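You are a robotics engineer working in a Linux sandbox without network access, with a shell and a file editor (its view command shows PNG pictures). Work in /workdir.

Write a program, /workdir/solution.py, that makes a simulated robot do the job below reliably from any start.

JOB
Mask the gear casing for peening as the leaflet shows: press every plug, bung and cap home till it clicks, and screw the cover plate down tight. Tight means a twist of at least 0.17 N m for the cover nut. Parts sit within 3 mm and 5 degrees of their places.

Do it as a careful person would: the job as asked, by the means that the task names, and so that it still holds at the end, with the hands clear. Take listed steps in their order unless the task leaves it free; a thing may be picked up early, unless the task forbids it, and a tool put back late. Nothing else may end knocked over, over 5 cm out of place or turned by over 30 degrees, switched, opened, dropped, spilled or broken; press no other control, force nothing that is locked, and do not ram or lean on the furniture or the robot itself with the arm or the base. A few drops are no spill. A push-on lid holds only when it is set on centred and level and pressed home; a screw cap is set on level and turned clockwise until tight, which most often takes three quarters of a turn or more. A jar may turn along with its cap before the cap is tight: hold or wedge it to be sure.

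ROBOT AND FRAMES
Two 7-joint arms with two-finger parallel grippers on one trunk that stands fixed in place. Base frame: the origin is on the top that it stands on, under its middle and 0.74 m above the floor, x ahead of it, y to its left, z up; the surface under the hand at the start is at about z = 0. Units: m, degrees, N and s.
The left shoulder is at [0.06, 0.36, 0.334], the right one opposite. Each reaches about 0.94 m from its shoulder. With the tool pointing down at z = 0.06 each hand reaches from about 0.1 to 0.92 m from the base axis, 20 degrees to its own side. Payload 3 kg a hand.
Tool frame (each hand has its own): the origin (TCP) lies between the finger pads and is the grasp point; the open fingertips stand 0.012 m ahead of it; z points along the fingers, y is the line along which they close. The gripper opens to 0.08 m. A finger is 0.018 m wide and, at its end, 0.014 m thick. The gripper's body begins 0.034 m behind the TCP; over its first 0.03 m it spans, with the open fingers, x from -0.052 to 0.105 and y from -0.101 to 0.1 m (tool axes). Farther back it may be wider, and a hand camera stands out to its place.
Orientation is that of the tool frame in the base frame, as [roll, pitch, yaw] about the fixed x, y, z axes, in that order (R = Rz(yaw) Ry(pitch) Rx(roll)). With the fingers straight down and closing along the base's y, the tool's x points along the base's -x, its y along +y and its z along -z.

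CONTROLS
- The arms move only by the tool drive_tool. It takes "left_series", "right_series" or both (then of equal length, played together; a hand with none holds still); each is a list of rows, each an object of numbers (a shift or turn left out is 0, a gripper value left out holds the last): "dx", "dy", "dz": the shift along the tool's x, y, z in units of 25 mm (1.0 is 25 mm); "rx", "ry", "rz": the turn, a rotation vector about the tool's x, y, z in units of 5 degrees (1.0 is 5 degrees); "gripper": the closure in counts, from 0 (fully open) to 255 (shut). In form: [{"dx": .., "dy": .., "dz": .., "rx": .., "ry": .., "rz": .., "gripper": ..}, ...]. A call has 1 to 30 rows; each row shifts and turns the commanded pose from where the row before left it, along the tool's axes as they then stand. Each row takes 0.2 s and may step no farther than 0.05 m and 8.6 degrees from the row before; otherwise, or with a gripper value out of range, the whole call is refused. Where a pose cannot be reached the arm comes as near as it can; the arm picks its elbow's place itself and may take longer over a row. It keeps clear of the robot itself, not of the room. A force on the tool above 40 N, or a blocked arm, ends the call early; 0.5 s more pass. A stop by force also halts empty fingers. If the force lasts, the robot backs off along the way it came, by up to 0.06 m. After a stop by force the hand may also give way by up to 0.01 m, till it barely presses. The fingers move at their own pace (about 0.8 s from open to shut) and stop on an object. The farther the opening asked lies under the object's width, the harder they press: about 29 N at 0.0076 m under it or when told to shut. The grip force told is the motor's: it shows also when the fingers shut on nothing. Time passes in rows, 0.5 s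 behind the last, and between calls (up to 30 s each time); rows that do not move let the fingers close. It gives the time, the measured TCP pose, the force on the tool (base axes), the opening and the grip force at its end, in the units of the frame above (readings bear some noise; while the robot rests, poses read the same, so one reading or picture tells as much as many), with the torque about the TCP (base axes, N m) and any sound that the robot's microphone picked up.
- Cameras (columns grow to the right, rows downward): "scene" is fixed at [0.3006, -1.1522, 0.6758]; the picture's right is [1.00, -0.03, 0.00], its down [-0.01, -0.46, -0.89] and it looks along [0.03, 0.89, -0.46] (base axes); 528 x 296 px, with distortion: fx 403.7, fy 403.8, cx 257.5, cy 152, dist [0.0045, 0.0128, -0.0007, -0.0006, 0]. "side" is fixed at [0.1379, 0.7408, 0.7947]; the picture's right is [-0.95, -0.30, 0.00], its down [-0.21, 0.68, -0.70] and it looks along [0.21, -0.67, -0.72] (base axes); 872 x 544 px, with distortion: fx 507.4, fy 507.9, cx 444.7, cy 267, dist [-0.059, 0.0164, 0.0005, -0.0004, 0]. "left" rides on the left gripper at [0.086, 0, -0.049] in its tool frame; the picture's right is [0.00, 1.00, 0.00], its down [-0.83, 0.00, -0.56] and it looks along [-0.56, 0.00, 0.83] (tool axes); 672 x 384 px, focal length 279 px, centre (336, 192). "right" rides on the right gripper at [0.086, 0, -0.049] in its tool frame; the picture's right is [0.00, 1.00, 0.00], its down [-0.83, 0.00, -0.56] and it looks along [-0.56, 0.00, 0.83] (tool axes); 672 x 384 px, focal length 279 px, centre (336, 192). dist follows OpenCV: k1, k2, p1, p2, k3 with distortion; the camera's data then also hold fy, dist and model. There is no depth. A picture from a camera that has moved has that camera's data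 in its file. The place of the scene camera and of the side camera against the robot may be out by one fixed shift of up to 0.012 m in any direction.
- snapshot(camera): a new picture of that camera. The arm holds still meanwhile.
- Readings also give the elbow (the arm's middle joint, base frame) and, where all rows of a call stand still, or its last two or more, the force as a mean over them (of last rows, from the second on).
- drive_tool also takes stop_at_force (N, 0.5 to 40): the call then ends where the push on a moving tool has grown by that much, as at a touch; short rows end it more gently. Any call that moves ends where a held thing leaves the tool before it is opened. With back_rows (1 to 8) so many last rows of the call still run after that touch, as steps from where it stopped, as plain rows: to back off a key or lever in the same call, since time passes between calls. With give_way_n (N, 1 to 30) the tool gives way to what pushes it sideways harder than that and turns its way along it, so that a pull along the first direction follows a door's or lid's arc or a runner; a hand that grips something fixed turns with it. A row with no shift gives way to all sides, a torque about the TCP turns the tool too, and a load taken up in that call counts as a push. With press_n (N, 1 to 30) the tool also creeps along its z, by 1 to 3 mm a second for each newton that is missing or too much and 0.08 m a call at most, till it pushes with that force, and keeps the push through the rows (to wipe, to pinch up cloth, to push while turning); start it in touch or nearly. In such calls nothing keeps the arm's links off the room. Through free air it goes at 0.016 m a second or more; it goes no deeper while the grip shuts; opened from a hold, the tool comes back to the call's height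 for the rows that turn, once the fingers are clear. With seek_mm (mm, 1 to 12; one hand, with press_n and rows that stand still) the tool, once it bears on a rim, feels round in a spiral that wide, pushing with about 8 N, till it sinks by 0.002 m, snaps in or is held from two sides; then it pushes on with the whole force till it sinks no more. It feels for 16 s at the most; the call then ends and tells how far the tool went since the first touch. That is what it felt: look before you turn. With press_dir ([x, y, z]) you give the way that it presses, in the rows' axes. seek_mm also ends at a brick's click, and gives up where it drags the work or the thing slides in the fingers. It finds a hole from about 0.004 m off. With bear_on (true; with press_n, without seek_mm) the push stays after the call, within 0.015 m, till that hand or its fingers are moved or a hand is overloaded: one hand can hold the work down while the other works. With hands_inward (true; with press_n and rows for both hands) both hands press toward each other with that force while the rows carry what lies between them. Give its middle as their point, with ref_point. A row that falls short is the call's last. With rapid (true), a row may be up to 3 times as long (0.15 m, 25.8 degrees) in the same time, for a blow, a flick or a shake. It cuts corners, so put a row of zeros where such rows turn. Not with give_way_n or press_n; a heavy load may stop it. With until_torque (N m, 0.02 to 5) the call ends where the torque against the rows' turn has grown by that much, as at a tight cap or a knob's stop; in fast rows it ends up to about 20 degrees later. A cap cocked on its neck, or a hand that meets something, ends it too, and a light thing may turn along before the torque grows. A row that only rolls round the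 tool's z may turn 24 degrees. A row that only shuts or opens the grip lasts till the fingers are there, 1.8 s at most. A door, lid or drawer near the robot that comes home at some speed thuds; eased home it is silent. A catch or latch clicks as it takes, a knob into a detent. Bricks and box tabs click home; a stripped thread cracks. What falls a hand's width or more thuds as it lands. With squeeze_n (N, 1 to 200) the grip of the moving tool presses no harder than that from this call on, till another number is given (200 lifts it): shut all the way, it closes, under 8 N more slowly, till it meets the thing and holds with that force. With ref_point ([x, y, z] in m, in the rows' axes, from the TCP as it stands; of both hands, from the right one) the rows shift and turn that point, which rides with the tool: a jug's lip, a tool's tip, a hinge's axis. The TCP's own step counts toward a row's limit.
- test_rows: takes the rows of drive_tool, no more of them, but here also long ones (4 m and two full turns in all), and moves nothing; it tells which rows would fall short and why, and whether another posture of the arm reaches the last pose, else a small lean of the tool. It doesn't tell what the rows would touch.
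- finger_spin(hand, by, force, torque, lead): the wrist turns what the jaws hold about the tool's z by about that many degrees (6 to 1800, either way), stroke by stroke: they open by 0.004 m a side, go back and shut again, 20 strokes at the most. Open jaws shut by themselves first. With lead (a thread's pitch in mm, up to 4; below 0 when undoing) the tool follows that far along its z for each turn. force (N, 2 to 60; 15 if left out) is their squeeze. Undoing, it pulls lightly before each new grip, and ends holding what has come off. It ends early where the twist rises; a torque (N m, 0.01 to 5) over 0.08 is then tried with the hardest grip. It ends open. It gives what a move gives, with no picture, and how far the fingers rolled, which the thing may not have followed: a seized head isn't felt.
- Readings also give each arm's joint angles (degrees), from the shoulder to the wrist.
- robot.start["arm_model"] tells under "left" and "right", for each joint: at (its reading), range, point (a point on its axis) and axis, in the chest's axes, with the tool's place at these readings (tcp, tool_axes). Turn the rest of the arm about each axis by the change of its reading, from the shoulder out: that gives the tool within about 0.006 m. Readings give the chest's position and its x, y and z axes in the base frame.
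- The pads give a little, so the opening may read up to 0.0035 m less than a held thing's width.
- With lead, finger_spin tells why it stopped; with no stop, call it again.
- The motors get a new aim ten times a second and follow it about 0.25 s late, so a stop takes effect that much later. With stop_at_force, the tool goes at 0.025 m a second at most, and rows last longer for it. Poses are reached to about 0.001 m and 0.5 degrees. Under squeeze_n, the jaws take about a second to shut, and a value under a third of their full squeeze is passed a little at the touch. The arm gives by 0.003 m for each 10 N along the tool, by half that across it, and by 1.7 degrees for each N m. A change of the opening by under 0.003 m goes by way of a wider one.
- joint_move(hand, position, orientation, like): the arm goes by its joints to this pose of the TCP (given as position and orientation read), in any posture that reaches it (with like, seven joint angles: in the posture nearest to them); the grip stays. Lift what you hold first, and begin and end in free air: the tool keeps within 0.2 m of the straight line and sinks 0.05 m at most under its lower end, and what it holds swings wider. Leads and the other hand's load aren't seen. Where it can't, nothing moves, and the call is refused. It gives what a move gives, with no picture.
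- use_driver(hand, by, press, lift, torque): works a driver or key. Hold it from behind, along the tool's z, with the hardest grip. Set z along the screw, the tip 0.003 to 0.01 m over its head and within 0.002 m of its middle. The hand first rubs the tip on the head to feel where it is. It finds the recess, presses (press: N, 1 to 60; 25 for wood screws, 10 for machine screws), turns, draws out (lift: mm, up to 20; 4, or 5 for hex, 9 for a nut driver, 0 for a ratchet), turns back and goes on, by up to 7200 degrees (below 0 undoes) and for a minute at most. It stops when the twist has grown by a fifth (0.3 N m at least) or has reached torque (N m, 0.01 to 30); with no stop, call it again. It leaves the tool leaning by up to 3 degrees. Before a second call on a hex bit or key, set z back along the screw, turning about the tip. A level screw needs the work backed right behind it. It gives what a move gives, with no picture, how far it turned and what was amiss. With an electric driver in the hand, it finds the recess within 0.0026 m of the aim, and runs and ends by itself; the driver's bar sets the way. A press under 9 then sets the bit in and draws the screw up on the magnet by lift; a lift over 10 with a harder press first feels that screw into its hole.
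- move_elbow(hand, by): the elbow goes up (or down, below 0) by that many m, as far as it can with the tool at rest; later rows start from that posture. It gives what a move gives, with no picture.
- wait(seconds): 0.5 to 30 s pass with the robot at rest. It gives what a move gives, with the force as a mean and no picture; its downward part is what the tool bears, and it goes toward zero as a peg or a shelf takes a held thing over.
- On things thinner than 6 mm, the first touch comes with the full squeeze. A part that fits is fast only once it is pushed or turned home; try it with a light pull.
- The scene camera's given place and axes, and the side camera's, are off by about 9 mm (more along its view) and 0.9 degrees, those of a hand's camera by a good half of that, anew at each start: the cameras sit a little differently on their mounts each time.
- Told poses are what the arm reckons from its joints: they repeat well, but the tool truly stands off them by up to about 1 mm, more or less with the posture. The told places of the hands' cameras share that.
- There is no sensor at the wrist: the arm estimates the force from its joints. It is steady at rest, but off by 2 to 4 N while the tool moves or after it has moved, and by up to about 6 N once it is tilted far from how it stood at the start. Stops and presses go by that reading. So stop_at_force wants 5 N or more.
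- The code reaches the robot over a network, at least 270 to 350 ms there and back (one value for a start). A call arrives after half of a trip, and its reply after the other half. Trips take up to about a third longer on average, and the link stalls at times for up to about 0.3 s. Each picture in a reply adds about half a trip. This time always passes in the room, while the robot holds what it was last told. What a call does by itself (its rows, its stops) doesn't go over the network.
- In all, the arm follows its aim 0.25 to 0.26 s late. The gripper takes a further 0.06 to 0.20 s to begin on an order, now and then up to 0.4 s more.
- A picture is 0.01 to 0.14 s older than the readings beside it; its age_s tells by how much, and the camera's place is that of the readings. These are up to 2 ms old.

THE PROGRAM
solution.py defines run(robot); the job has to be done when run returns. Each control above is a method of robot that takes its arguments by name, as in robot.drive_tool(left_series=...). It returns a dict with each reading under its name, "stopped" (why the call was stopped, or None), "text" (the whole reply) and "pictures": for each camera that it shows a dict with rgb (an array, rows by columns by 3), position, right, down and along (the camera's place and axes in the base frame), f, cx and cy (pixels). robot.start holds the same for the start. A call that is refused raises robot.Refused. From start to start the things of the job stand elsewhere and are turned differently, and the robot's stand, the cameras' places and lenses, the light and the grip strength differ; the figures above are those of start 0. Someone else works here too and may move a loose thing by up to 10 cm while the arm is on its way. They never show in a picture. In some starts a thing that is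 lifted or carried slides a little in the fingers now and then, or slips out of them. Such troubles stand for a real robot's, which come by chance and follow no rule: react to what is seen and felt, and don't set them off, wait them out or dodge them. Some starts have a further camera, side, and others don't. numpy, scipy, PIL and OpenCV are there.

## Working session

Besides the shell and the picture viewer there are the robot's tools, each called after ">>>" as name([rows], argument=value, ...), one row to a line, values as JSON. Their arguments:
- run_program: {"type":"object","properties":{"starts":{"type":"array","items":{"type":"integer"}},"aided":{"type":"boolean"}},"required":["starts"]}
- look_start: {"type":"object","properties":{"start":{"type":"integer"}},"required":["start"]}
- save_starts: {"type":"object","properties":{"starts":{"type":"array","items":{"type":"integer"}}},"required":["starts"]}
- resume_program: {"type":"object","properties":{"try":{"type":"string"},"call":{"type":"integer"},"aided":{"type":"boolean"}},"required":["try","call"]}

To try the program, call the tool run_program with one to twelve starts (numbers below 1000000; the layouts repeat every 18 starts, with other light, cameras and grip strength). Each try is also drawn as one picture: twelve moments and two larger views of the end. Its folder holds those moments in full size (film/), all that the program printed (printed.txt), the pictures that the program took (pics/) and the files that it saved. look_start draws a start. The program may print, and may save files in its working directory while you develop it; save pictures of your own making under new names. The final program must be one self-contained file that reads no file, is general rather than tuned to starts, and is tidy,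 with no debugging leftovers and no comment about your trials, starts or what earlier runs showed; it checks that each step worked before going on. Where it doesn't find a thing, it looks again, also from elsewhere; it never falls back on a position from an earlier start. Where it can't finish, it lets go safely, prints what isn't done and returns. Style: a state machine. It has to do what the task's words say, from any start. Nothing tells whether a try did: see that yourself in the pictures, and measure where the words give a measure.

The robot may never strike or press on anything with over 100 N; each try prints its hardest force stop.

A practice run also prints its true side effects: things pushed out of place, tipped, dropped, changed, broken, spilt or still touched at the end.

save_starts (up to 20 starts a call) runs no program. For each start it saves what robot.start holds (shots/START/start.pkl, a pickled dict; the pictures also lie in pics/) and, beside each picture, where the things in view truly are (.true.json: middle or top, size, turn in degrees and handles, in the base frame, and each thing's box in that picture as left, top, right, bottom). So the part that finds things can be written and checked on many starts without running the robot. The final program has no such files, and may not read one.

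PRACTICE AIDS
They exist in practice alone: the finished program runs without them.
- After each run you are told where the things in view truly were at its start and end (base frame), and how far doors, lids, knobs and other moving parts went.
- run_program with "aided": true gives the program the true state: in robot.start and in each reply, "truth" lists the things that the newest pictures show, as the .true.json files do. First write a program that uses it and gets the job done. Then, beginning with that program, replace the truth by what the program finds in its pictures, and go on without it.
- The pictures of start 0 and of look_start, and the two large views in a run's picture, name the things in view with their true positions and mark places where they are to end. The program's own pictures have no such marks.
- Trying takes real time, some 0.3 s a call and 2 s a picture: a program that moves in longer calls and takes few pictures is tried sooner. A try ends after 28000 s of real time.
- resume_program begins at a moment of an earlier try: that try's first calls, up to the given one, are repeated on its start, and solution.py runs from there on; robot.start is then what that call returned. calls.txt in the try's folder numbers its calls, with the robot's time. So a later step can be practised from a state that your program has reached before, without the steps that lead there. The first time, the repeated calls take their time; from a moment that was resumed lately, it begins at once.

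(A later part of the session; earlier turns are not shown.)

```bash
cd /workdir && cat src/h_rig.py; sed -n 1,230p src/i_job.py
```

```text
# ------------------------------------------------------------------ moving

ROW_NAMES = ("dx", "dy", "dz", "rx", "ry", "rz")
ROW_TIME, ROW_SHIFT, ROW_TURN, MOST_ROWS = 0.2, 25 * MM, 5.0, 30
FULL_OPENING = 80 * MM
CONTACT_SPEED, CAREFUL_SPEED, FREE_SPEED = 0.008, 0.025, 0.15


class Halted(Exception):
    """A move was refused, found no way, or was stopped by something."""


def closure(opening):
    """A row that only moves the fingers."""
    return {"gripper": round(255 * (1 - np.clip(opening / FULL_OPENING, 0, 1)))}


def step_of(row):
    """The shift and turn that a row stands for."""
    values = np.array([row.get(name, 0.0) for name in ROW_NAMES])
    return Pose(values[:3] * ROW_SHIFT, from_rotvec(np.radians(values[3:] * ROW_TURN)))


def rows_between(start, end, speed, opening=None):
    """Rows along the straight line between two poses."""
    shift, spin = (end.p - start.p) @ start.R, to_rotvec(start.R.T @ end.R)
    count = int(np.ceil(max(np.linalg.norm(shift) / (speed * ROW_TIME), np.degrees(np.linalg.norm(spin)) / 7) - 0.01))
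    fingers = {} if opening is None else closure(opening)
    return [dict(zip(ROW_NAMES, np.r_[shift @ from_rotvec(spin * row / count) / ROW_SHIFT / count,
                                      np.degrees(spin) / ROW_TURN / count].tolist()), **fingers)
            for row in range(count)]


def twist(degrees, lead=0.0):
    """Rows that turn the tool clockwise about its z, while it follows a thread of that lead."""
    count = int(abs(degrees) / 23) + 1
    return [{"rz": degrees / count / ROW_TURN, "dz": degrees / count / 360 * lead / ROW_SHIFT}] * count


class Rig:
    """The robot: its readings, its hand cameras and its moves."""

    def __init__(self, robot):
        self.robot, self.readings = robot, dict(robot.start)
        chest = np.array(robot.start["chest position"])
        self.arms = {hand: Arm(hand, robot.start["arm_model"][hand], chest) for hand in HANDS}
        self.cameras = {hand: Camera(hand, robot.start["pictures"][hand], self.tool(hand)) for hand in HANDS}
        self.aims = {hand: self.tool(hand) for hand in HANDS}      # the commanded poses, from which rows start
        self.clicked = False                                       # a part has clicked home, and not out again

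    def call(self, control, **arguments):
        try:
            reply = getattr(self.robot, control)(**arguments)
        except self.robot.Refused as refusal:
            raise Halted(str(refusal)) from None
        self.readings.update(reply)
        for sound in re.findall("snap|pop", " ".join(re.findall("heard:.*", reply["text"]))):
            self.clicked = sound == "snap"
        return reply

    def tool(self, hand):
        axes = Rotation.from_euler("xyz", self.readings[f"{hand}_orientation"], degrees=True).as_matrix()
        return Pose(np.array(self.readings[f"{hand}_position"]), axes)

    def opening(self, hand):
        return self.readings[f"{hand}_gripper_width"]

    @property
    def joints(self):
        return {hand: np.array(self.readings[f"{hand}_joint angles"]) for hand in HANDS}

    def view(self, hand, picture):
        """A picture that was taken at the present readings."""
        camera, balls = self.cameras[hand], [MAST_BALLS]
        for name, arm in self.arms.items():
            links = np.c_[arm.balls(self.joints[name])[0], BALL_RADIUS]
            balls += [arm.foot, links[:WRIST.start] if name == hand else links]
        tool = Pose(self.tool(hand).p, axes_of(picture) @ camera.told.R.T)
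        return View(camera, tool, self.opening(hand), picture["rgb"], np.vstack(balls))

    def look(self, hand):
        return self.view(hand, self.call("snapshot", camera=hand)["pictures"][hand])

    def drive(self, hand, rows, **options):
        """Plays rows till they end or are stopped; gives why they were stopped, or None."""
        for first in range(0, len(rows), MOST_ROWS):
            some = rows[first:first + MOST_ROWS]
            stopped = self.call("drive_tool", **{f"{hand}_series": some}, **options)["stopped"]
            self.aims[hand] = reduce(Pose.then, map(step_of, some), self.aims[hand])
            if stopped or "press_n" in options or self.lag(hand) > 15 * MM:
                self.aims[hand] = self.tool(hand)
                return stopped
        return None

    def lag(self, hand):
        return np.linalg.norm(self.tool(hand).p - self.aims[hand].p)

    def glide(self, hand, pose, opening=None):
        """Moves straight to a pose through free air, while the fingers go to that opening."""
        stopped = self.drive(hand, rows_between(self.aims[hand], pose, FREE_SPEED, opening) + [{}])
        if stopped or np.linalg.norm(self.tool(hand).p - pose.p) > 5 * MM:
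            raise Halted(stopped or "the hand fell short")

    def lower(self, hand, pose, slow_over, force, opening=None):
        """Moves over a pose and straight down to it, slowly at the end; a push of that force ends it."""
        drop = max(self.aims[hand].p[2] - pose.p[2] - 4 * MM, 0)
        over, near = pose.shifted(UP * drop), pose.shifted(UP * min(slow_over, drop))
        rows = (rows_between(self.aims[hand], over, CAREFUL_SPEED if drop > slow_over else CONTACT_SPEED, opening)
                + rows_between(over, near, CAREFUL_SPEED) + rows_between(near, pose, CONTACT_SPEED))
        self.drive(hand, rows + [{}], stop_at_force=force)

    def lift(self, hand, height, opening=None, then=None):
        """Sets the fingers to an opening, moves straight up to a height, and on to a point."""
        aim = self.aims[hand]
        top = aim.shifted(UP * max(height - aim.p[2], 0))
        rows = ([] if opening is None else [closure(opening)]) + rows_between(aim, top, FREE_SPEED)
        if then is not None:
            rows += rows_between(top, Pose(then, top.R), FREE_SPEED)
        if rows:
            self.drive(hand, rows + [{}])

    def travel(self, hand, goal, space):
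        """Brings an arm into a posture by a way that is clear of the room and of the robot."""
        start = self.joints[hand]
        if abs(start - goal).max() < 3:
            return
        route = space.route(hand, start, goal, self.joints[other_hand(hand)])
        if route is None:
            raise Halted("there is no clear way")
        for stop in route:
            self._swing(hand, stop)

    def _swing(self, hand, joints, halvings=2):
        """A straight move of the joints; one that is refused is tried in halves."""
        pose = self.arms[hand].tool(joints)
        try:
            reply = self.call("joint_move", hand=hand, position=pose.p.tolist(), like=joints.tolist(),
                              orientation=Rotation.from_matrix(pose.R).as_euler("xyz", degrees=True).tolist())
        except Halted:
            if not halvings:
                raise
            for stop in ((self.joints[hand] + joints) / 2, joints):
                self._swing(hand, stop, halvings - 1)
        else:
            self.aims[hand] = self.tool(hand) if reply["stopped"] else pose
            if reply["stopped"]:
                raise Halted(reply["stopped"])


# ---------------------------------------------------------- state machine

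class State(Enum):
    SURVEY = auto()      # map the bench, calibrate the cameras, find the parts
    CHOOSE = auto()      # plan the next part of the leaflet
    SEARCH = auto()      # look for parts again, from other places
    EXAMINE = auto()     # look at one part closely from two sides
    APPROACH = auto()    # go over the part and see that it is still there
    GRIP = auto()
    CARRY = auto()       # go over its place and see how it sits in the fingers
    REPLAN = auto()      # find another way to put down what the fingers hold
    SET = auto()         # put it on its seat
    LAY = auto()         # put it on a free spot, to grip it better from there
    RELEASE = auto()
    PRESS = auto()       # press a plug, bung or cap home and level with the shut fingers
    TIGHTEN = auto()     # screw a nut down
    RECOVER = auto()     # get the hand clear after a halted move
    INSPECT = auto()     # look over the finished casing
    FINISH = auto()
    DONE = auto()


# Poses for the survey: x, y to the hand's own side, z, tilt.
WIDE_VIEWS = ((0.38, 0.52, 0.30, 34), (0.40, 0.46, 0.30, 6), (0.40, 0.14, 0.30, 8), (0.33, 0.17, 0.27, 45))
SET_FORCE, PRESS_FORCES = 18, (22, 30)
ARM_GIVE = 0.27 * MM                            # for each newton
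THREAD_PITCH, NUT_START = 1 * MM, 6.3 * MM      # a nut's thread takes so far over its seat
STROKE_ANGLE, SNUG_TORQUE, TIGHT_TORQUE = 270, 0.16, 0.3
MOST_SETS, MOST_SEARCHES, MOST_HALTS = 4, 3, 25


class Job:
    """Each state is the method of its name, which gives the next state."""

    def __init__(self, robot):
        self.rig, self.room = Rig(robot), Room()
        self.space = Space(self.rig.arms, self.room.heights())
        self.hand = HANDS[0]
        self.part = self.plan = None
        self.stance = None             # the one that the hand has gone down to
        self.held = None               # the pose of the held part in the tool frame
        self.width = 0.0               # the opening at which it is held
        self.shift = np.zeros(3)       # of the seat, as the hand's camera sees it from close by
        self.failed = []               # hands and poses at which a move went wrong
        self.turns_left = {kind: 14 + 6 * len(places_of(kind)) for kind in KINDS}
        self.sets = self.searches = self.halts = self.inspections = 0
        self.random = np.random.default_rng(0)

    def run(self):
        state = State.SURVEY
        while state is not State.DONE:
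            try:
                state = getattr(self, state.name.lower())()
            except Halted as halt:
                self.note_failure(f"Halted in {state.name.lower()}: {halt}")
                self.halts += 1
                ending = state is State.FINISH or self.halts > MOST_HALTS
                state = State.DONE if state is State.FINISH else State.FINISH if ending else State.RECOVER
        missing = [seat.kind.name for seat in self.room.seats if not seat.done]
        print(f"Not done: {', '.join(missing)}." if missing else "The casing is masked.")

    # -- helpers

    def go(self, hand, posture):
        """Parks the other arm, and brings this one into a posture."""
        self.hand = hand
        self.rig.travel(other_hand(hand), PARKED, self.space)
        self.rig.travel(hand, posture, self.space)

    def view_from(self, hand, posture):
        self.go(hand, posture)
        self.rig.call("wait", seconds=0.5)
        return self.rig.look(hand)

    def views_from(self, hand, poses):
        """Pictures from those of the poses that the hand can reach."""
        views = []
        for pose in poses:
            posture, _ = self.space.posture(hand, pose, self.rig.joints[hand])
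            if posture is not None:
                views.append(self.view_from(hand, posture))
        return views

    def wide_views(self, hand, scatter):
        side = self.rig.arms[hand].side
        offsets = self.random.uniform(-1, 1, (len(WIDE_VIEWS), 3)) * [0.05, 0.08, 60] * scatter
        return self.views_from(hand, [Pose(np.array([x + dx, side * y + 0.04 + dy, z]), pointing_down(yaw, tilt))
                                      for (x, y, z, tilt), (dx, dy, yaw) in zip(WIDE_VIEWS, offsets)])

    def casing_views(self, hand, yaws):
        middle = self.room.casing.p + UP * 0.2
        return self.views_from(hand, [Pose(middle + turn(2, yaw)[:, 0] * 0.01, pointing_down(yaw, 18)) for yaw in yaws])

    def remap(self):
        self.space = Space(self.rig.arms, self.room.heights())

    def planner(self, part):
        return Planner(self.space, self.room, part, self.rig.joints, self.failed)

    def note_failure(self, message):
        print(message)
        if self.stance:
            self.failed.append((self.hand, self.stance.tool))

    def come_over(self, stance, height, opening=None):
        """Brings the plan's hand to that height over a stance."""
        self.hand, self.stance = self.plan.hand, stance
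        self.go(self.hand, stance.above)
        self.rig.glide(self.hand, stance.tool.shifted(UP * height), opening)

    def look_over(self, stance, height, opening=None):
        self.come_over(stance, height, opening)
        return self.rig.look(self.hand)

    def rise(self, opening=None):
        """Sets the fingers, and lifts the working hand to where it may travel."""
        rig, stance, self.stance = self.rig, self.stance, None
        way_out = stance and rig.arms[self.hand].tool(stance.above).p
        if stance and np.linalg.norm(rig.tool(self.hand).p - stance.tool.p) < np.linalg.norm(way_out - stance.tool.p):
            rig.lift(self.hand, min(stance.tool.p[2] + LOOK_HEIGHT, way_out[2]), opening, way_out)
            opening = None
        for height in TRAVEL_HEIGHTS:
            rig.lift(self.hand, height - 2 * MM, opening)
            joints, opening = rig.joints, None
            if self.space.clearance(self.hand, joints[self.hand][None], joints[other_hand(self.hand)])[0] > -0.008:
                break

    def shut(self, least, most):
        """Shuts the fingers, and tells whether they stopped on something between those widths."""
        self.rig.drive(self.hand, [closure(0)])
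        self.width = self.rig.opening(self.hand)
        return least - 4 * MM < self.width < most + 2 * MM

    def holding(self):
        return self.rig.opening(self.hand) > min(self.width, self.part.kind.width) - 3 * MM

    def let_go(self):
        """Opens the fingers a little, and lifts the hand."""
        self.held = None
        self.rise(self.width + 9 * MM)

    def lost(self):
        print(f"The {self.part.kind.name} has left the fingers.")
        self.let_go()
        return State.SEARCH

    # -- looking

    def survey(self):
        rig, room = self.rig, self.room
        views = [] if self.halts else [rig.view(hand, rig.robot.start["pictures"][hand]) for hand in HANDS]
        for hand in HANDS:
            tool = rig.tool(hand)
            rig.glide(hand, Pose(np.array([min(tool.p[0], 0.42), tool.p[1], max(tool.p[2], 0.34)]), tool.R))
        views += [view for hand in HANDS for view in self.wide_views(hand, scatter=bool(self.halts))]
        room.casing = find_casing(views, room.seats)
        if room.casing is None:
            raise Halted("the casing doesn't show")
        views = [view for hand in HANDS[::-1] for view in self.casing_views(hand, (-75, 0, 75))] + views
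        room.casing, misfit = calibrate(views, room.seats, room.casing)
        if misfit > 0.6 or not room.furnish(views):
            raise Halted("the pictures don't fit the casing and its leaflet")
        room.surveyed = True
        room.detect(views)
        room.detect_plate(views)
        return State.CHOOSE

    def search(self):
        self.searches += 1
        self.remap()
        views = self.casing_views(self.hand, (-60, 60))
        for hand in (self.hand, other_hand(self.hand)):
            views += self.wide_views(hand, scatter=self.searches > 1)
        self.room.loose = []
        self.room.detect(views)
        if not self.room.seats[0].filled:
            self.room.detect_plate(views)
        return State.CHOOSE

    def examine(self):
        self.part.examined = True
        hand, postures = self.space.viewpoints(self.part.pose.p, self.rig.joints)
        self.room.examine(self.part, [self.view_from(hand, posture) for posture in postures])
        return State.CHOOSE

    def inspect(self):
        self.inspections += 1
        views = self.casing_views(self.hand, (-50, 50))
        for seat in self.room.seats:
            pose = self.room.seat_pose(seat)
            if seat.done and not any(self.room.shows_at(view, seat.kind, pose) for view in views):
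                print(f"A {seat.kind.name} is off its seat.")
                self.room.clear(seat)
                return State.SEARCH
        return State.FINISH

    # -- choosing

    def choose(self):
        room = self.room
        self.remap()
        waiting = [seat for seat in room.seats if not seat.done and self.turns_left[seat.kind]
                   and (seat.kind is not NUT or room.seats[0].done)]
        if not waiting:
            return State.INSPECT if self.inspections < 3 else State.FINISH
        kind = waiting[0].kind
        self.turns_left[kind] -= 1
        for seat in waiting:
            if seat.kind is kind and seat.filled:
                self.part = room.part_on(seat)
                planner = self.planner(self.part)
                self.plan = planner.to_screw(seat) if kind is NUT else planner.to_press(seat)
                seat.done = not self.plan and self.rig.clicked
                return State.CHOOSE if not self.plan else State.TIGHTEN if kind is NUT else State.PRESS
        parts = sorted((part for part in room.loose if part.kind is kind), key=self.urgency)
        for self.part in parts:
            if not self.part.examined and (self.part.tilt > 6 or len(self.part.sights) < 2 or kind is NUT):
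                return State.EXAMINE
        for self.part, to_seat in self.moves_for(parts):
            planner = self.planner(self.part)
            self.plan = planner.to_seat(self.part.pose) if to_seat else planner.to_free_spot()
            if self.plan:
                return State.APPROACH
        if self.searches < MOST_SEARCHES:
            return State.SEARCH
        self.turns_left[kind] = self.searches = 0
        return State.CHOOSE
```

```bash
cd /workdir && sed -n 230,480p src/i_job.py
```

```text
    def urgency(self, part):
        """Parts that gave trouble come last; lying ones first, as few seats suit their grips."""
        troubles = sum(np.linalg.norm(pose.p - part.pose.p) < 0.04 for _, pose in self.failed)
        return troubles // 2, part.tilt < 30, abs(part.pose.p[1] - self.rig.arms[self.hand].shoulder[1])

    def moves_for(self, parts):
        """What to try in turn: a part to its seat, a part to a free spot, a neighbour out of the way."""
        yield from product(parts, [True])
        yield from product(parts, [False])
        for part, neighbour in product(parts, self.room.loose):
            if neighbour not in parts and np.linalg.norm(neighbour.pose.p - part.pose.p) < 0.07:
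                yield neighbour, False

    # -- fetching

    def approach(self):
        plan, part, before = self.plan, self.part, self.part.pose
        self.room.review(self.look_over(plan.pick, LOOK_HEIGHT, plan.pick.opening))
        self.plan = None
        if part in self.room.loose and np.linalg.norm(part.pose.p - before.p) < 8 * MM:
            planner = self.planner(part)
            self.plan = (planner.to_seat(part.pose, [plan.hand], plan.pick.tool) if plan.seat
                         else planner.to_free_spot([plan.hand], plan.pick.tool))
        if self.plan:
            return State.GRIP
        self.note_failure(f"The {part.kind.name} doesn't lie as planned.")
        self.rise()
        return State.CHOOSE

    def grip(self):
        rig, part, kind, pick = self.rig, self.part, self.part.kind, self.plan.pick
        rig.lower(self.hand, pick.tool, 5 * MM, 10, pick.opening)
        tool = rig.tool(self.hand)
        widths = (kind.width, kind.width) if self.plan.seat else (2 * kind.rings[0, 2] + 2 * MM, pick.opening - 5 * MM)
        if np.linalg.norm(tool.p - pick.tool.p) > 2.5 * MM:
            self.note_failure(f"The fingers didn't get down to the {kind.name}.")
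        elif not self.shut(*widths):
            self.note_failure(f"The fingers didn't get the {kind.name}.")
        else:
            self.held, self.sets = squared(tool.inverse().then(part.pose), kind), 0
            self.room.loose.remove(part)
            self.rise()
            return State.CARRY if self.holding() else self.lost()
        self.rise(pick.opening)
        part.examined = False
        return State.EXAMINE

    def carry(self):
        plan, kind = self.plan, self.part.kind
        view = self.look_over(plan.place, kind.entry - kind.seated + 15 * MM if plan.seat else LOOK_HEIGHT)
        if not self.holding():
            return self.lost()
        seen = self.room.in_hand(view, kind, view.tool.then(self.held))
        if seen:
            self.held = view.tool.inverse().then(seen)
        self.sets += 1
        tool = self.tool_for(plan.target)
        if np.linalg.norm(tool.p - plan.place.tool.p) > 3 * MM or turn_between(tool.R, plan.place.tool.R) > 7:
            print(f"The {kind.name} has shifted in the fingers.")
            if self.sets < 2 * MOST_SETS:
                return State.REPLAN
        if not plan.seat:
            return State.LAY
        self.shift = casing_shift(view, self.room.seats, self.room.casing)
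        return State.SET

    def replan(self):
        self.rise()
        if not self.holding():
            return self.lost()
        planner, held = self.planner(self.part), squared(self.held, self.part.kind)
        to_seat = self.plan.seat and self.sets < MOST_SETS and planner.put_down(self.hand, held, planner.free_seats)
        plan = to_seat or planner.put_down(self.hand, held, planner.free_spots)
        if not plan:
            raise Halted("there is no place to put the part down")
        self.plan = plan
        return State.CARRY

    # -- putting on

    def tool_for(self, target):
        """The tool's pose that brings the held part to a target, turned as little as may be."""
        part = self.rig.tool(self.hand).then(self.held)
        if self.part.kind is PLATE:
            turned = min(target.R @ turn(2, (0, 180)), key=lambda axes: turn_between(axes, part.R))
            return Pose(target.p, turned).then(self.held.inverse())
        return leaned(part, target.p, target.R[:, 2]).then(self.held.inverse())

    def set(self):
        kind = self.part.kind
        home = self.tool_for(self.plan.target.shifted(self.shift))
        self.rig.clicked = False
        seated = self.slip_on(home) if kind in (PLATE, NUT) else self.push_in(home)
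        if not self.holding():
            return self.lost()
        if seated:
            return State.RELEASE
        self.note_failure(f"The {kind.name} didn't go onto its seat.")
        return State.REPLAN

    def height_over(self, home):
        return self.rig.tool(self.hand).p[2] - home.p[2]

    def feel_in(self, force):
        """Eases off, and lets the held part feel its way in, straight down."""
        self.rig.lift(self.hand, self.rig.tool(self.hand).p[2] + 3 * MM)
        down = self.rig.tool(self.hand).R.T @ -UP
        self.rig.drive(self.hand, [{}] * 10, press_n=force, seek_mm=3, press_dir=down.tolist())

    def slip_on(self, home):
        """Lowers the plate over its studs, or a nut onto the start of its thread."""
        kind = self.part.kind
        rest = home.shifted(UP * NUT_START * (kind is NUT))
        self.rig.lower(self.hand, rest.shifted(-UP * 1.5 * MM), kind.entry - kind.seated + 4 * MM, 7)
        if self.height_over(rest) > 1.5 * MM:
            self.feel_in(6)
        return self.height_over(rest) < 2 * MM

    def push(self, home, over, force):
        """Pushes down toward a pose with that force, slowly from so high over it."""
        self.rig.lower(self.hand, home.shifted(-UP * force * ARM_GIVE), over + force * ARM_GIVE, force)

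    def push_in(self, home):
        """Pushes a plug, bung or cap in; where it meets the rim, it feels its way."""
        kind = self.part.kind
        self.push(home, kind.entry - kind.seated + 2 * MM, SET_FORCE)
        if not self.rig.clicked and self.height_over(home) > 4 * MM:
            self.feel_in(12)
        return self.rig.clicked or self.height_over(home) < 4 * MM

    def release(self):
        room, seat = self.room, self.plan.seat
        self.let_go()
        view = self.rig.look(self.hand)
        pose = self.plan.target.shifted(UP * NUT_START * (seat.kind is NUT))
        if not room.shows_at(view, seat.kind, pose):
            print(f"The {seat.kind.name} didn't stay on its seat.")
            return State.SEARCH
        room.fitted.append(Part(seat.kind, pose))
        seat.filled, seat.done = True, seat.kind is PLATE
        self.searches = 0
        room.review(view)
        return State.CHOOSE

    def press(self):
        """The part is home once it has clicked and the fingers feel its top at the right height."""
        plan, part = self.plan, self.part
        self.come_over(plan.pick, 15 * MM, 0)
        for force in PRESS_FORCES:
            self.push(plan.pick.tool, 4 * MM, force)
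            plan.seat.done = self.rig.clicked and abs(self.height_over(plan.pick.tool)) < 2 * MM
            if plan.seat.done:
                break
        self.rise()
        if plan.seat.done:
            return State.CHOOSE
        print(f"The {part.kind.name} hasn't clicked home.")
        self.room.clear(plan.seat)
        self.room.loose.append(part)
        return State.EXAMINE

    def lay(self):
        rest = self.tool_for(self.plan.target)
        self.rig.lower(self.hand, rest.shifted(-UP * MM), 6 * MM, 6)
        if not self.holding():
            return self.lost()
        if self.height_over(rest) > 15 * MM:
            raise Halted("the hand didn't get down")
        self.part = Part(self.part.kind, self.rig.tool(self.hand).then(self.held))
        self.room.loose.append(self.part)
        self.let_go()
        return State.EXAMINE

    # -- screwing

    def stroke(self, start, torque):
        """Grips and turns the nut, then opens and goes back to that start of the next stroke.

        Gives how far the fingers turned before the torque stopped them.
        """
        rig, hand, degrees = self.rig, self.hand, STROKE_ANGLE
        if not self.shut(NUT.width, NUT.width):
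            raise Halted("the fingers didn't get the cover nut")
        wrist = rig.joints[hand][6]
        if rig.drive(hand, twist(degrees, THREAD_PITCH), until_torque=torque):
            rolled = abs(rig.joints[hand][6] - wrist)
            degrees = rolled + wrap(heading(start.R[:, 0]) - heading(rig.tool(hand).R[:, 0]) - rolled)
        back = twist(-degrees)
        there = reduce(Pose.then, map(step_of, back), rig.aims[hand])
        rig.drive(hand, [closure(self.plan.pick.opening)] + back + rows_between(there, start, CAREFUL_SPEED) + [{}])
        rig.aims[hand] = rig.tool(hand)
        return degrees

    def tighten(self):
        """Runs the nut down till it is snug. It is tight once a higher torque stops it again and again,
        or once the fingers have slipped round it for whole strokes."""
        plan, nut = self.plan, self.part
        view = self.look_over(plan.pick, 25 * MM, plan.pick.opening)
        start = plan.pick.tool.shifted(casing_shift(view, self.room.seats, self.room.casing))
        self.rig.lower(self.hand, start, 3 * MM, 10)
        travel, sunk, stops, holds = nut.pose.p[2] - plan.target.p[2], 0.0, 0, 0
        while stops < 2 and sunk < travel + 3 * THREAD_PITCH:
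            degrees = self.stroke(start.shifted(-UP * min(sunk + THREAD_PITCH / 3, travel)),
                                  SNUG_TORQUE if sunk > travel - THREAD_PITCH else TIGHT_TORQUE)
            sunk, stops = sunk + max(degrees, 60) / 360 * THREAD_PITCH, stops + 1 if degrees < 120 else 0
        for _ in range(5):
            holds += self.stroke(start.shifted(-UP * min(sunk, travel)), TIGHT_TORQUE) < 120
            if holds == 3:
                break
        self.rise(plan.pick.opening)
        view = self.rig.look(self.hand)
        nut.pose.p[2] = np.clip(self.room.height_of(view, nut), plan.target.p[2], plan.target.p[2] + NUT_START)
        if not self.room.shows_at(view, NUT, nut.pose):
            print("The cover nut has come off its stud.")
            self.room.clear(plan.seat)
            return State.SEARCH
        plan.seat.done = (stops == 2 or travel < 2 * MM) and nut.pose.p[2] < plan.target.p[2] + 2 * MM
        return State.CHOOSE

    # -- troubles and the end

    def recover(self):
        if not self.room.surveyed:
            return State.SURVEY
        if self.held is not None:
            return State.REPLAN
        self.rise()
        return State.CHOOSE

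    def finish(self):
        if self.held is not None:
            tool = self.rig.tool(self.hand)
            self.rig.lower(self.hand, Pose(np.r_[tool.p[:2], 10 * MM], tool.R), 1, 6)
            self.let_go()
        self.rise()
        self.go(self.hand, PARKED)
        return State.DONE


def run(robot):
    Job(robot).run()
```

```bash
cd /workdir && cat src/f_room.py
```

```text
# ------------------------------------------------------------------- room

FINE_SHAPE = (2 * BENCH_SHAPE[0], 2 * BENCH_SHAPE[1])   # height maps have cells of 1 mm
CLUTTER_HEIGHT, WALL_HEIGHT = 0.17, 0.9
PLATE_SPREAD = (8, 8, 0.15, 0.1, 0.1, 5)


def cells_of(points, origin=BENCH[0], shape=FINE_SHAPE):
    cells = np.rint((points[..., :2] - origin) / MM).astype(int)
    return np.clip(cells[..., 0], 0, shape[0] - 1), np.clip(cells[..., 1], 0, shape[1] - 1)


def stamp(heights, pose, shape):
    """Raises a height map to the blocks of a shape."""
    for outline, top in shape:
        mask = np.zeros(FINE_SHAPE, np.uint8)
        corners = (pose.place(outline)[:, :2] - BENCH[0]) / MM
        cv2.fillConvexPoly(mask, np.rint(corners[:, ::-1] * 16).astype(np.int32), 1, shift=4)
        np.maximum(heights, top, out=heights, where=mask > 0)


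def rim_of(outline, count=40):
    """Points along a convex outline, and the ways outward."""
    sides = np.roll(outline, -1, 0) - outline
    points = outline[:, None] + sides[:, None] * np.linspace(0.04, 0.96, count)[:, None]
    return points.reshape(-1, 3), np.repeat(unit(np.cross(sides, UP)), count, axis=0)


def find_outline(mat, points, ways, yaws):
    """The pose of an outline with mat outside it and none inside, or None."""
    pose, score = search([mat], contrast_pattern(points, ways, 4 * MM, 4 * MM), yaws)
    spots, weights = contrast_pattern(points, ways, 2 * MM, 2 * MM)
    smooth = cv2.GaussianBlur(mat, (0, 0), 1.0)

    def moved(change):
        return pose.then(flat_pose(change[0] * MM, change[1] * MM, change[2] / 2))

    def misfit(change):
        cells = (moved(change).place(spots)[:, :2] - BENCH[0]) / CELL
        return -weights @ map_coordinates(smooth, cells.T, order=1)

    best = minimize(misfit, np.zeros(3), method="Nelder-Mead", options={"initial_simplex": 2 * np.eye(4, 3)})
    return moved(best.x) if score > 0.5 else None


class Room:
    """What is known of the bench: the furniture as height maps, and the parts."""

    def __init__(self):
        self.seats = make_seats()
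        self.casing, self.surveyed = None, False
        self.loose, self.fitted = [], []
        # The top of all that isn't a part; till the bench is mapped, its back counts as tall.
        ahead = BENCH[0, 0] + np.indices(FINE_SHAPE, np.float32)[0] * MM
        self.ground = np.where(ahead > 0.67, np.float32(WALL_HEIGHT), np.clip(1.75 * (ahead - 0.46), 0.09, 0.28))
        self.floor = self.ground                         # the same without rims, rings and studs
        self.barred = np.zeros(FINE_SHAPE, bool)         # where no part can rest

    def furnish(self, views):
        """Maps the casing, tray, rack, leaflet, clutter and wall; tells if the leaflet was found."""
        shown = np.max([view.from_above(view.clear, 9 * MM) for view in views], axis=0) > 0.99
        mat = np.max([view.from_above(view.mat * view.clear, 9 * MM) for view in views], axis=0)
        self.ground = np.zeros(FINE_SHAPE, np.float32)
        stamp(self.ground, self.casing, CASING_SHAPE)

        def unclaimed():
            return np.where(shown & (self.ground[::2, ::2] == 0), mat, np.float32(0.5))

        tray = find_outline(unclaimed(), *rim_of(TRAY_SHAPE[0][0]), range(-90, 90, 3))
        if tray:
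            stamp(self.ground, tray, TRAY_SHAPE)
        rack = find_outline(unclaimed(), *rim_of(RACK_SHAPE[0][0]), range(-45, 45, 3))
        if rack:
            stamp(self.ground, self._turned_rack(views, rack), RACK_SHAPE)
        points, ways = rim_of(block(15, 210, 0, 15)[0], 60)
        front = (ways[:, 0] < 0.5) & ((ways[:, 0] < -0.5) | (np.arange(len(ways)) % 3 == 0))
        stand = find_outline(unclaimed(), points[front], ways[front], range(-30, 30, 2))
        tall = np.zeros(FINE_SHAPE, np.float32)
        if stand:
            stamp(tall, stand, STAND_SHAPE)
        self._add_clutter(tall, mat > 0.5)
        self.barred = tall > 0
        self.barred[:, np.repeat((mat > 0.5).sum(0) < 25, 2)] = True
        self.ground = np.maximum(self.ground, tall)
        self.floor = cv2.morphologyEx(self.ground, cv2.MORPH_OPEN, np.ones((27, 27), np.uint8))
        return stand is not None

    @staticmethod
    def _turned_rack(views, rack):
        """The rack's pose, turned by quarters so that its sockets lie where they show."""
        rims = [rim_of(outline, 1) for outline, _ in RACK_SHAPE[1:]]
        pattern = contrast_pattern(*map(np.vstack, zip(*rims)), 6 * MM, -2 * MM)
        turned, _ = search([shade_map(view, 22 * MM) for view in views if view.shows(rack.p[None])[0]], pattern,
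                           heading(rack.R[:, 0]) + np.arange(0, 360, 90), within(rack.p, 5 * MM))
        return Pose(rack.p, turned.R) if turned else rack

    def _add_clutter(self, tall, mat):
        """Whatever hides the mat and reaches back to the wall is taken to be tall."""
        rows, columns = (np.nonzero(mat.sum(axis) > 25)[0] for axis in (1, 0))
        unknown = ~mat & ~grown((self.ground + tall)[::2, ::2] > 0, 3)
        unknown[:round((self.casing.p[0] - BENCH[0, 0]) / CELL)] = False
        unknown[:, :columns[0] + 4] = unknown[:, columns[-1] - 4:] = False
        _, labels = cv2.connectedComponents(grown(grown(unknown, -10), 10).view(np.uint8))
        clutter = (labels > 0) & np.isin(labels, labels[rows[-1] - 12:])
        tall[np.repeat(np.repeat(clutter, 2, 0), 2, 1) & (tall == 0)] = CLUTTER_HEIGHT
        tall[2 * rows[-1]:] = WALL_HEIGHT

    def heights(self, without=None):
        """The height map with the parts on it."""
        heights = self.ground.copy()
        for part in self.loose + self.fitted:
            if part is not without:
                skin = part.skin()
                np.maximum.at(heights, cells_of(skin), skin[:, 2])
        return heights

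    def seat_pose(self, seat):
        """The pose of a part's middle when it is home there."""
        return self.casing.then(flat_pose(*seat.at[:2], 90 * (seat.kind is PLATE),
                                          seat.at[2] + seat.kind.length / 2))

    def part_on(self, seat):
        middle = self.seat_pose(seat).p
        return min(self.fitted, key=lambda part: np.linalg.norm(part.pose.p - middle))

    def clear(self, seat):
        """Takes note that a seat is empty after all."""
        self.fitted.remove(self.part_on(seat))
        seat.filled = seat.done = False

    # -- round parts in pictures

    def _usable(self, view, pixels, colour, middle, without=None):
        """Which pixels could show a part at that place: nothing hides it, no other part is there."""
        eye = view.pose.p
        back = np.linalg.norm(middle - eye) - np.arange(0, 0.12, 3 * MM)
        points = eye + view.rays(pixels)[:, None] * back[back > 0, None]
        ground = self.ground[cells_of(points)]
        level = min(self.floor[cells_of(middle)], middle[2])
        hidden = (ground + 3 * MM > points[..., 2]) & (ground > level + 6 * MM)
        usable = ~view.blind(colour, pixels) & ~hidden.any(1)
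        for part in self.loose + self.fitted:
            if part is not without and part.kind.colour == colour:
                usable &= part.misses(view, pixels) > 3.5 * MM * np.linalg.norm(part.pose.p - eye)
        return usable

    def sight(self, view, kind, middle, spare, without=None):
        """The rays of a view along the outline of that colour, near a place."""
        pixels = view.cover(kind.colour)[1]
        off = np.cross(view.rays(pixels), middle - view.pose.p)
        pixels = pixels[np.linalg.norm(off, axis=1) < np.hypot(kind.radius, kind.length / 2) + spare]
        pixels = pixels[self._usable(view, pixels, kind.colour, middle, without)]
        dark, bore = view.hollow(middle, 10 * MM) if kind is NUT and len(pixels) > 12 else (0, None)
        return Sight.of(view, pixels, middle, bore if dark > 0.62 else None)

    def overlap(self, view, kind, middles, axes, without=None):
        """For poses near each other: the shares of the part's outline that show its colour, that
        don't, and that the colour spills over it."""
        middle = np.median(middles, axis=0)
        centre, depth = view.project(middle)
        radius = (np.hypot(kind.radius, kind.length / 2) + 9 * MM) * view.camera.f / max(depth, 0.02)
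        if depth < 0.03 or (abs(centre - view.camera.centre) > view.camera.centre + radius).any():
            return np.zeros((3, len(middles)))
        steps = np.arange(-round(radius), radius, max(1, round(radius / 20)))
        pixels = np.rint(centre) + np.stack(np.meshgrid(steps, steps), -1).reshape(-1, 2)
        rays = view.rays(pixels)
        miss = misses(kind, middles, axes, np.broadcast_to(view.pose.p, rays.shape), rays)
        usable = self._usable(view, pixels, kind.colour, middle, without)
        share = map_coordinates(view.cover(kind.colour)[0].astype(np.float32), pixels.T[::-1], order=0) > 0.5
        inside, around = miss < 0, (miss >= 0) & (miss < 4 * MM)
        counts = [(inside & share & usable), (inside & ~share & usable), (around & share & usable)]
        return np.sum(counts, axis=2) / np.maximum(inside.sum(1), 1)

    def match(self, views, kind, middles, axes, without=None):
        """How well each pose agrees with the views, from 0 to 1, and how many views' worth shows."""
        hit, lack, spill = sum(self.overlap(view, kind, middles, axes, without) for view in views)
        return hit / (hit + lack + spill + 0.02), hit + lack

    def _resting(self, kind, middles, axes):
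        """A prior for fits: the parts rest on the floor under them and keep their tilts."""
        floors, tilts = self.floor[cells_of(middles)], axes[:, 2]
        upright = abs(tilts) > 0.95

        def prior(moved, leaned):
            sunk = (floors + lowest_of(kind, leaned) - moved[..., 2]) / (2 * MM)
            lean = np.where(upright[:, None], leaned * [1, 1, 0] / 0.06, (leaned - axes) * UP / 0.12)
            return np.concatenate([sunk[..., None], lean], -1)
        return prior

    def _spots(self, view, colour):
        """Pixels amid the patches of a colour that no known part accounts for."""
        mask = view.masks[colour].copy()
        pixels = np.argwhere(mask)[:, ::-1]
        for part in self.loose + self.fitted:
            if part.kind.colour == colour and len(pixels):
                known = pixels[part.misses(view, pixels) < 2 * MM]
                mask[known[:, 1], known[:, 0]] = False
        count, labels, stats, _ = cv2.connectedComponentsWithStats(mask.view(np.uint8))
        for label in np.nonzero(stats[1:count, cv2.CC_STAT_AREA] > 25)[0] + 1:
            patch = np.argwhere(labels == label)[:, ::-1]
            middle = self._landing(view, patch.mean(0), np.array([12 * MM]))
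            if middle is None:
                continue
            area = len(patch) * (view.project(middle[0])[1] / view.camera.f) ** 2
            whole = max(2 * kind.radius * kind.length for kind in KINDS if kind.colour == colour)
            if 40 * MM ** 2 < area < 4 * whole:
                yield patch.mean(0)
                if area > 0.7 * whole:                   # perhaps two parts that touch
                    offsets = patch - patch.mean(0)
                    first = offsets @ np.linalg.svd(offsets, full_matrices=False)[2][0] > 0
                    yield from (patch[first].mean(0), patch[~first].mean(0))

    def _landing(self, view, pixel, heights):
        """Where a pixel's ray comes down to those heights over the floor; None if no part can be there."""
        line = view.pose.p + np.outer(np.arange(0.04, 0.8, MM), view.rays(pixel))
        cells = cells_of(line)
        low = line[:, 2] - self.floor[cells] < heights[:, None]
        steps = low.argmax(1)
        inside = (line[steps, :2] > BENCH[0]) & (line[steps, :2] < BENCH[1])
        return line[steps] if low.any(1).all() and inside.all() and not self.barred[cells][steps].all() else None

    def _candidate(self, views, view, colour, pixel):
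        """The part of that colour that best explains the patch at this pixel, or None."""
        best, found = 0.0, None
        for kind in KINDS:
            axes = resting_axes(kind)
            middles = self._landing(view, pixel, lowest_of(kind, axes)) if kind.colour == colour else None
            if middles is None:
                continue
            sight = Sight.joined([self.sight(each, kind, middles[0], 12 * MM) for each in views])
            sight = sight.only(sight.bores | (np.arange(len(sight.rays)) % (len(sight.rays) // 350 + 1) == 0))
            sight.weights[~sight.bores] *= 2
            middles, axes = fit_round(kind, middles, axes, sight, self._resting(kind, middles, axes))
            scores, _ = self.match(views, kind, middles, axes)
            scores += 0.02 * (axes[:, 2] > 0.95) - sight.doubt(kind, middles, axes)
            if scores.max() > best:
                best, found = scores.max(), Part(kind, pose_along(middles[scores.argmax()], axes[scores.argmax()]))
        return found

    def _add_sights(self, part, views):
        """Adds what these views show of a part, and fits it to the sharpest of all its sights."""
        for view in views:
            sight = self.sight(view, part.kind, part.pose.p, 5 * MM, part)
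            near = sight.bores | (abs(sight.misses(part.kind, part.pose.p, part.axis)) < 2 * MM + sight.errors)
            if near.sum() > 12:
                part.sights.append(sight.only(near))
        part.sights = sorted(part.sights, key=lambda sight: sight.errors[0])[:7]
        if part.sights:
            part.pose = self._refitted(part, Sight.joined(part.sights), (3, 2, 1.5, 1.5, 1.5))
        if part.kind is STUD_CAP:
            self._find_open_end(part, views)

    @staticmethod
    def _find_open_end(cap, views):
        """Turns a cap's pose over if the dark hole shows at the other end."""
        for view in views:
            toward = view.pose.p - cap.pose.p
            facing = cap.axis @ unit(toward)
            end = cap.pose.p + np.sign(facing) * cap.axis * cap.kind.length / 2
            if abs(facing) > 0.3 and view.shows(end[None])[0]:
                cap.proof -= facing * (min(view.hollow(end, 2.4 * MM)[0], 0.4) - 0.2) / (toward @ toward)
        if cap.proof < 0:
            cap.pose, cap.proof = cap.pose.then(Pose(np.zeros(3), turn(0, 180))), -cap.proof

    def _refitted(self, part, sight, slack):
        middles, axes = part.pose.p[None], part.axis[None]
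        middles, axes = fit_round(part.kind, middles, axes, sight, self._resting(part.kind, middles, axes), slack)
        return leaned(part.pose, middles[0], axes[0])

    def detect(self, views):
        """Adds the round parts that these views show and that aren't known yet."""
        candidates = {}
        for least in (0.84, 0.76, 0.62):
            for view, colour in product(views, COLOURS):
                for pixel in list(self._spots(view, colour)):
                    if any(part.kind.colour == colour and part.misses(view, pixel[None])[0] < 0
                           for part in self.loose):
                        continue
                    key = (view, colour, *np.rint(pixel))
                    if key not in candidates:
                        candidates[key] = self._candidate(views, view, colour, pixel)
                    part = candidates[key]
                    if part:
                        score, shown = self.match(views, part.kind, part.pose.p[None], part.axis[None])
                        if score[0] > least and shown[0] > 0.55:
                            self._add_sights(part, views)
                            self.loose.append(part)

    def review(self, view):
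        """Checks the loose parts near a new view: refines them, drops those that are gone, adds new ones."""
        for part in [part for part in self.loose if np.linalg.norm(part.pose.p - view.pose.p) < 0.3]:
            if not (self._review_plate if part.kind is PLATE else self._review_round)(part, view):
                self.loose.remove(part)
        self.detect([view])

    def examine(self, part, views):
        """Reviews close views of a part, and lets a fresh fit to them compete with its known pose."""
        def rating(guess):
            poses = guess.kind, guess.pose.p[None], guess.axis[None]
            sight = Sight.joined([self.sight(view, guess.kind, guess.pose.p, 5 * MM) for view in views])
            return (self.match(views, *poses)[0] - sight.doubt(*poses))[0] + 0.03 * (guess is part)

        for view in views:
            self.review(view)
        if views and part in self.loose and part.kind is not PLATE:
            self.loose.remove(part)
            rivals = [self._candidate(views, view, part.kind.colour, view.project(part.pose.p)[0]) for view in views]
            best = max([part] + [rival for rival in rivals
                                 if rival and np.linalg.norm(rival.pose.p - part.pose.p) < 0.01], key=rating)
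            if best is not part:
                best.examined = True
                self._add_sights(best, views)
            self.loose.append(best)

    def _review_round(self, part, view):
        score, shown = self.match([view], part.kind, part.pose.p[None], part.axis[None], part)
        if shown[0] < 0.5:
            return True
        if score[0] < 0.75:
            sight = self.sight(view, part.kind, part.pose.p, 8 * MM, part)
            pose = self._refitted(part, sight, (16, 12, 8, 6, 4, 3, 2, 2))
            if self.match([view], part.kind, pose.p[None], pose.R[None, :, 2], part)[0][0] < 0.6:
                return False
            if np.linalg.norm(pose.p - part.pose.p) > 4 * MM:
                part.pose, part.sights, part.examined = pose, [], False
        self._add_sights(part, [view])
        return True

    def shows_at(self, view, kind, pose):
        """Whether a view agrees with a part at that pose; one that can't show it does."""
        if kind is PLATE:
            fitted, share = fit_plate([view], pose, [3, 3, 0.3, 0.3, 0.3, 2])
            return (view.shows(pose.place(plate_edges(pose, view.pose.p)[0])).mean() < 0.5
                    or share > 0.4 and np.linalg.norm(fitted.p - pose.p) < 3 * MM)
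        own = next((part for part in self.fitted if np.linalg.norm(part.pose.p - pose.p) < 9 * MM), None)
        score, shown = self.match([view], kind, pose.p[None], pose.R[None, :, 2], own)
        return shown[0] < 0.3 or score[0] > 0.6

    def height_of(self, view, part):
        """The height at which a round part shows that can only move up and down."""
        def prior(middles, axes):
            return np.concatenate([(middles - part.pose.p) / [0.5 * MM, 0.5 * MM, 1], (axes - UP) / 0.02], -1)

        sight = self.sight(view, part.kind, part.pose.p, 8 * MM, part)
        return fit_round(part.kind, part.pose.p[None], UP[None], sight, prior, (30, 20, 12, 8, 4, 3, 2, 2))[0][0, 2]

    def in_hand(self, view, kind, pose):
        """The pose of a held part that is believed to be near that pose, or None if it doesn't show."""
        if kind is PLATE:
            pose, share = fit_plate([view], pose, [0.2, 4, 1, 2, 0.2, 0.2], (6, 4, 2))
            return pose if share > 0.25 else None
        sight = self.sight(view, kind, pose.p, 8 * MM)
        middles, axes = fit_held(kind, pose, view.tool, sight)
        scores = (self.match([view], kind, middles, axes)[0] - sight.doubt(kind, middles, axes)
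                  - 0.04 * (HELD_SWINGS != 0) - abs(HELD_SWINGS) / 1000)
        return leaned(pose, middles[scores.argmax()], axes[scores.argmax()]) if scores.max() > 0.5 else None

    # -- the plate

    def detect_plate(self, views):
        """Adds the plate, if these views show it lying on the bench or on the casing."""
        rim, ways = rim_of(block(*PLATE_HALF[:2] / MM, 0)[0], 20)
        pattern = (np.vstack([rim * 0.3, rim - ways * 5 * MM, rim + ways * 7 * MM]),
                   np.repeat([0.5, 0.5, -0.6], len(rim)) / len(rim))
        floor, best, found = self.floor[::2, ::2], 0.5, None
        free = ~grown(self.barred[::2, ::2], 8)
        for level, allowed in ((2 * MM, free & (floor < 15 * MM)), (62 * MM, free & (floor > 40 * MM))):
            black, shown = (sum(view.from_above(view.clear * mask(view), level + 8 * MM) for view in views)
                            for mask in (View.black, lambda view: 1))
            for _ in range(3):
                pose, score = search([black / np.maximum(shown, 1)], pattern, range(0, 180, 5), allowed)
                if score < 0.5:
                    break
                allowed = allowed & ~within(pose.p, 0.04)
                pose = pose.shifted(UP * (max(level, self.floor[cells_of(pose.p)]) + PLATE_HALF[2]))
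                for slide in (0, -9 * MM, 9 * MM):
                    fitted, share = fit_plate(views, pose.shifted(pose.R[:, 1] * slide), PLATE_SPREAD, (5, 4, 3, 2))
                    if share > best:
                        best, found = share, Part(PLATE, fitted, list(views))
        if found:
            self.loose.append(found)

    @staticmethod
    def _review_plate(plate, view):
        if view.shows(plate.pose.place(plate_edges(plate.pose, view.pose.p)[0])).mean() < 0.6:
            return True
        pose, share = fit_plate([view], plate.pose, [3, 3, 0.15, 0.1, 0.1, 2])
        plate.sights = sorted(plate.sights + [view], key=lambda view: np.linalg.norm(view.pose.p - pose.p))[:6]
        plate.pose, _ = fit_plate(plate.sights, pose, PLATE_SPREAD, (3, 2))
        return share > 0.45
```

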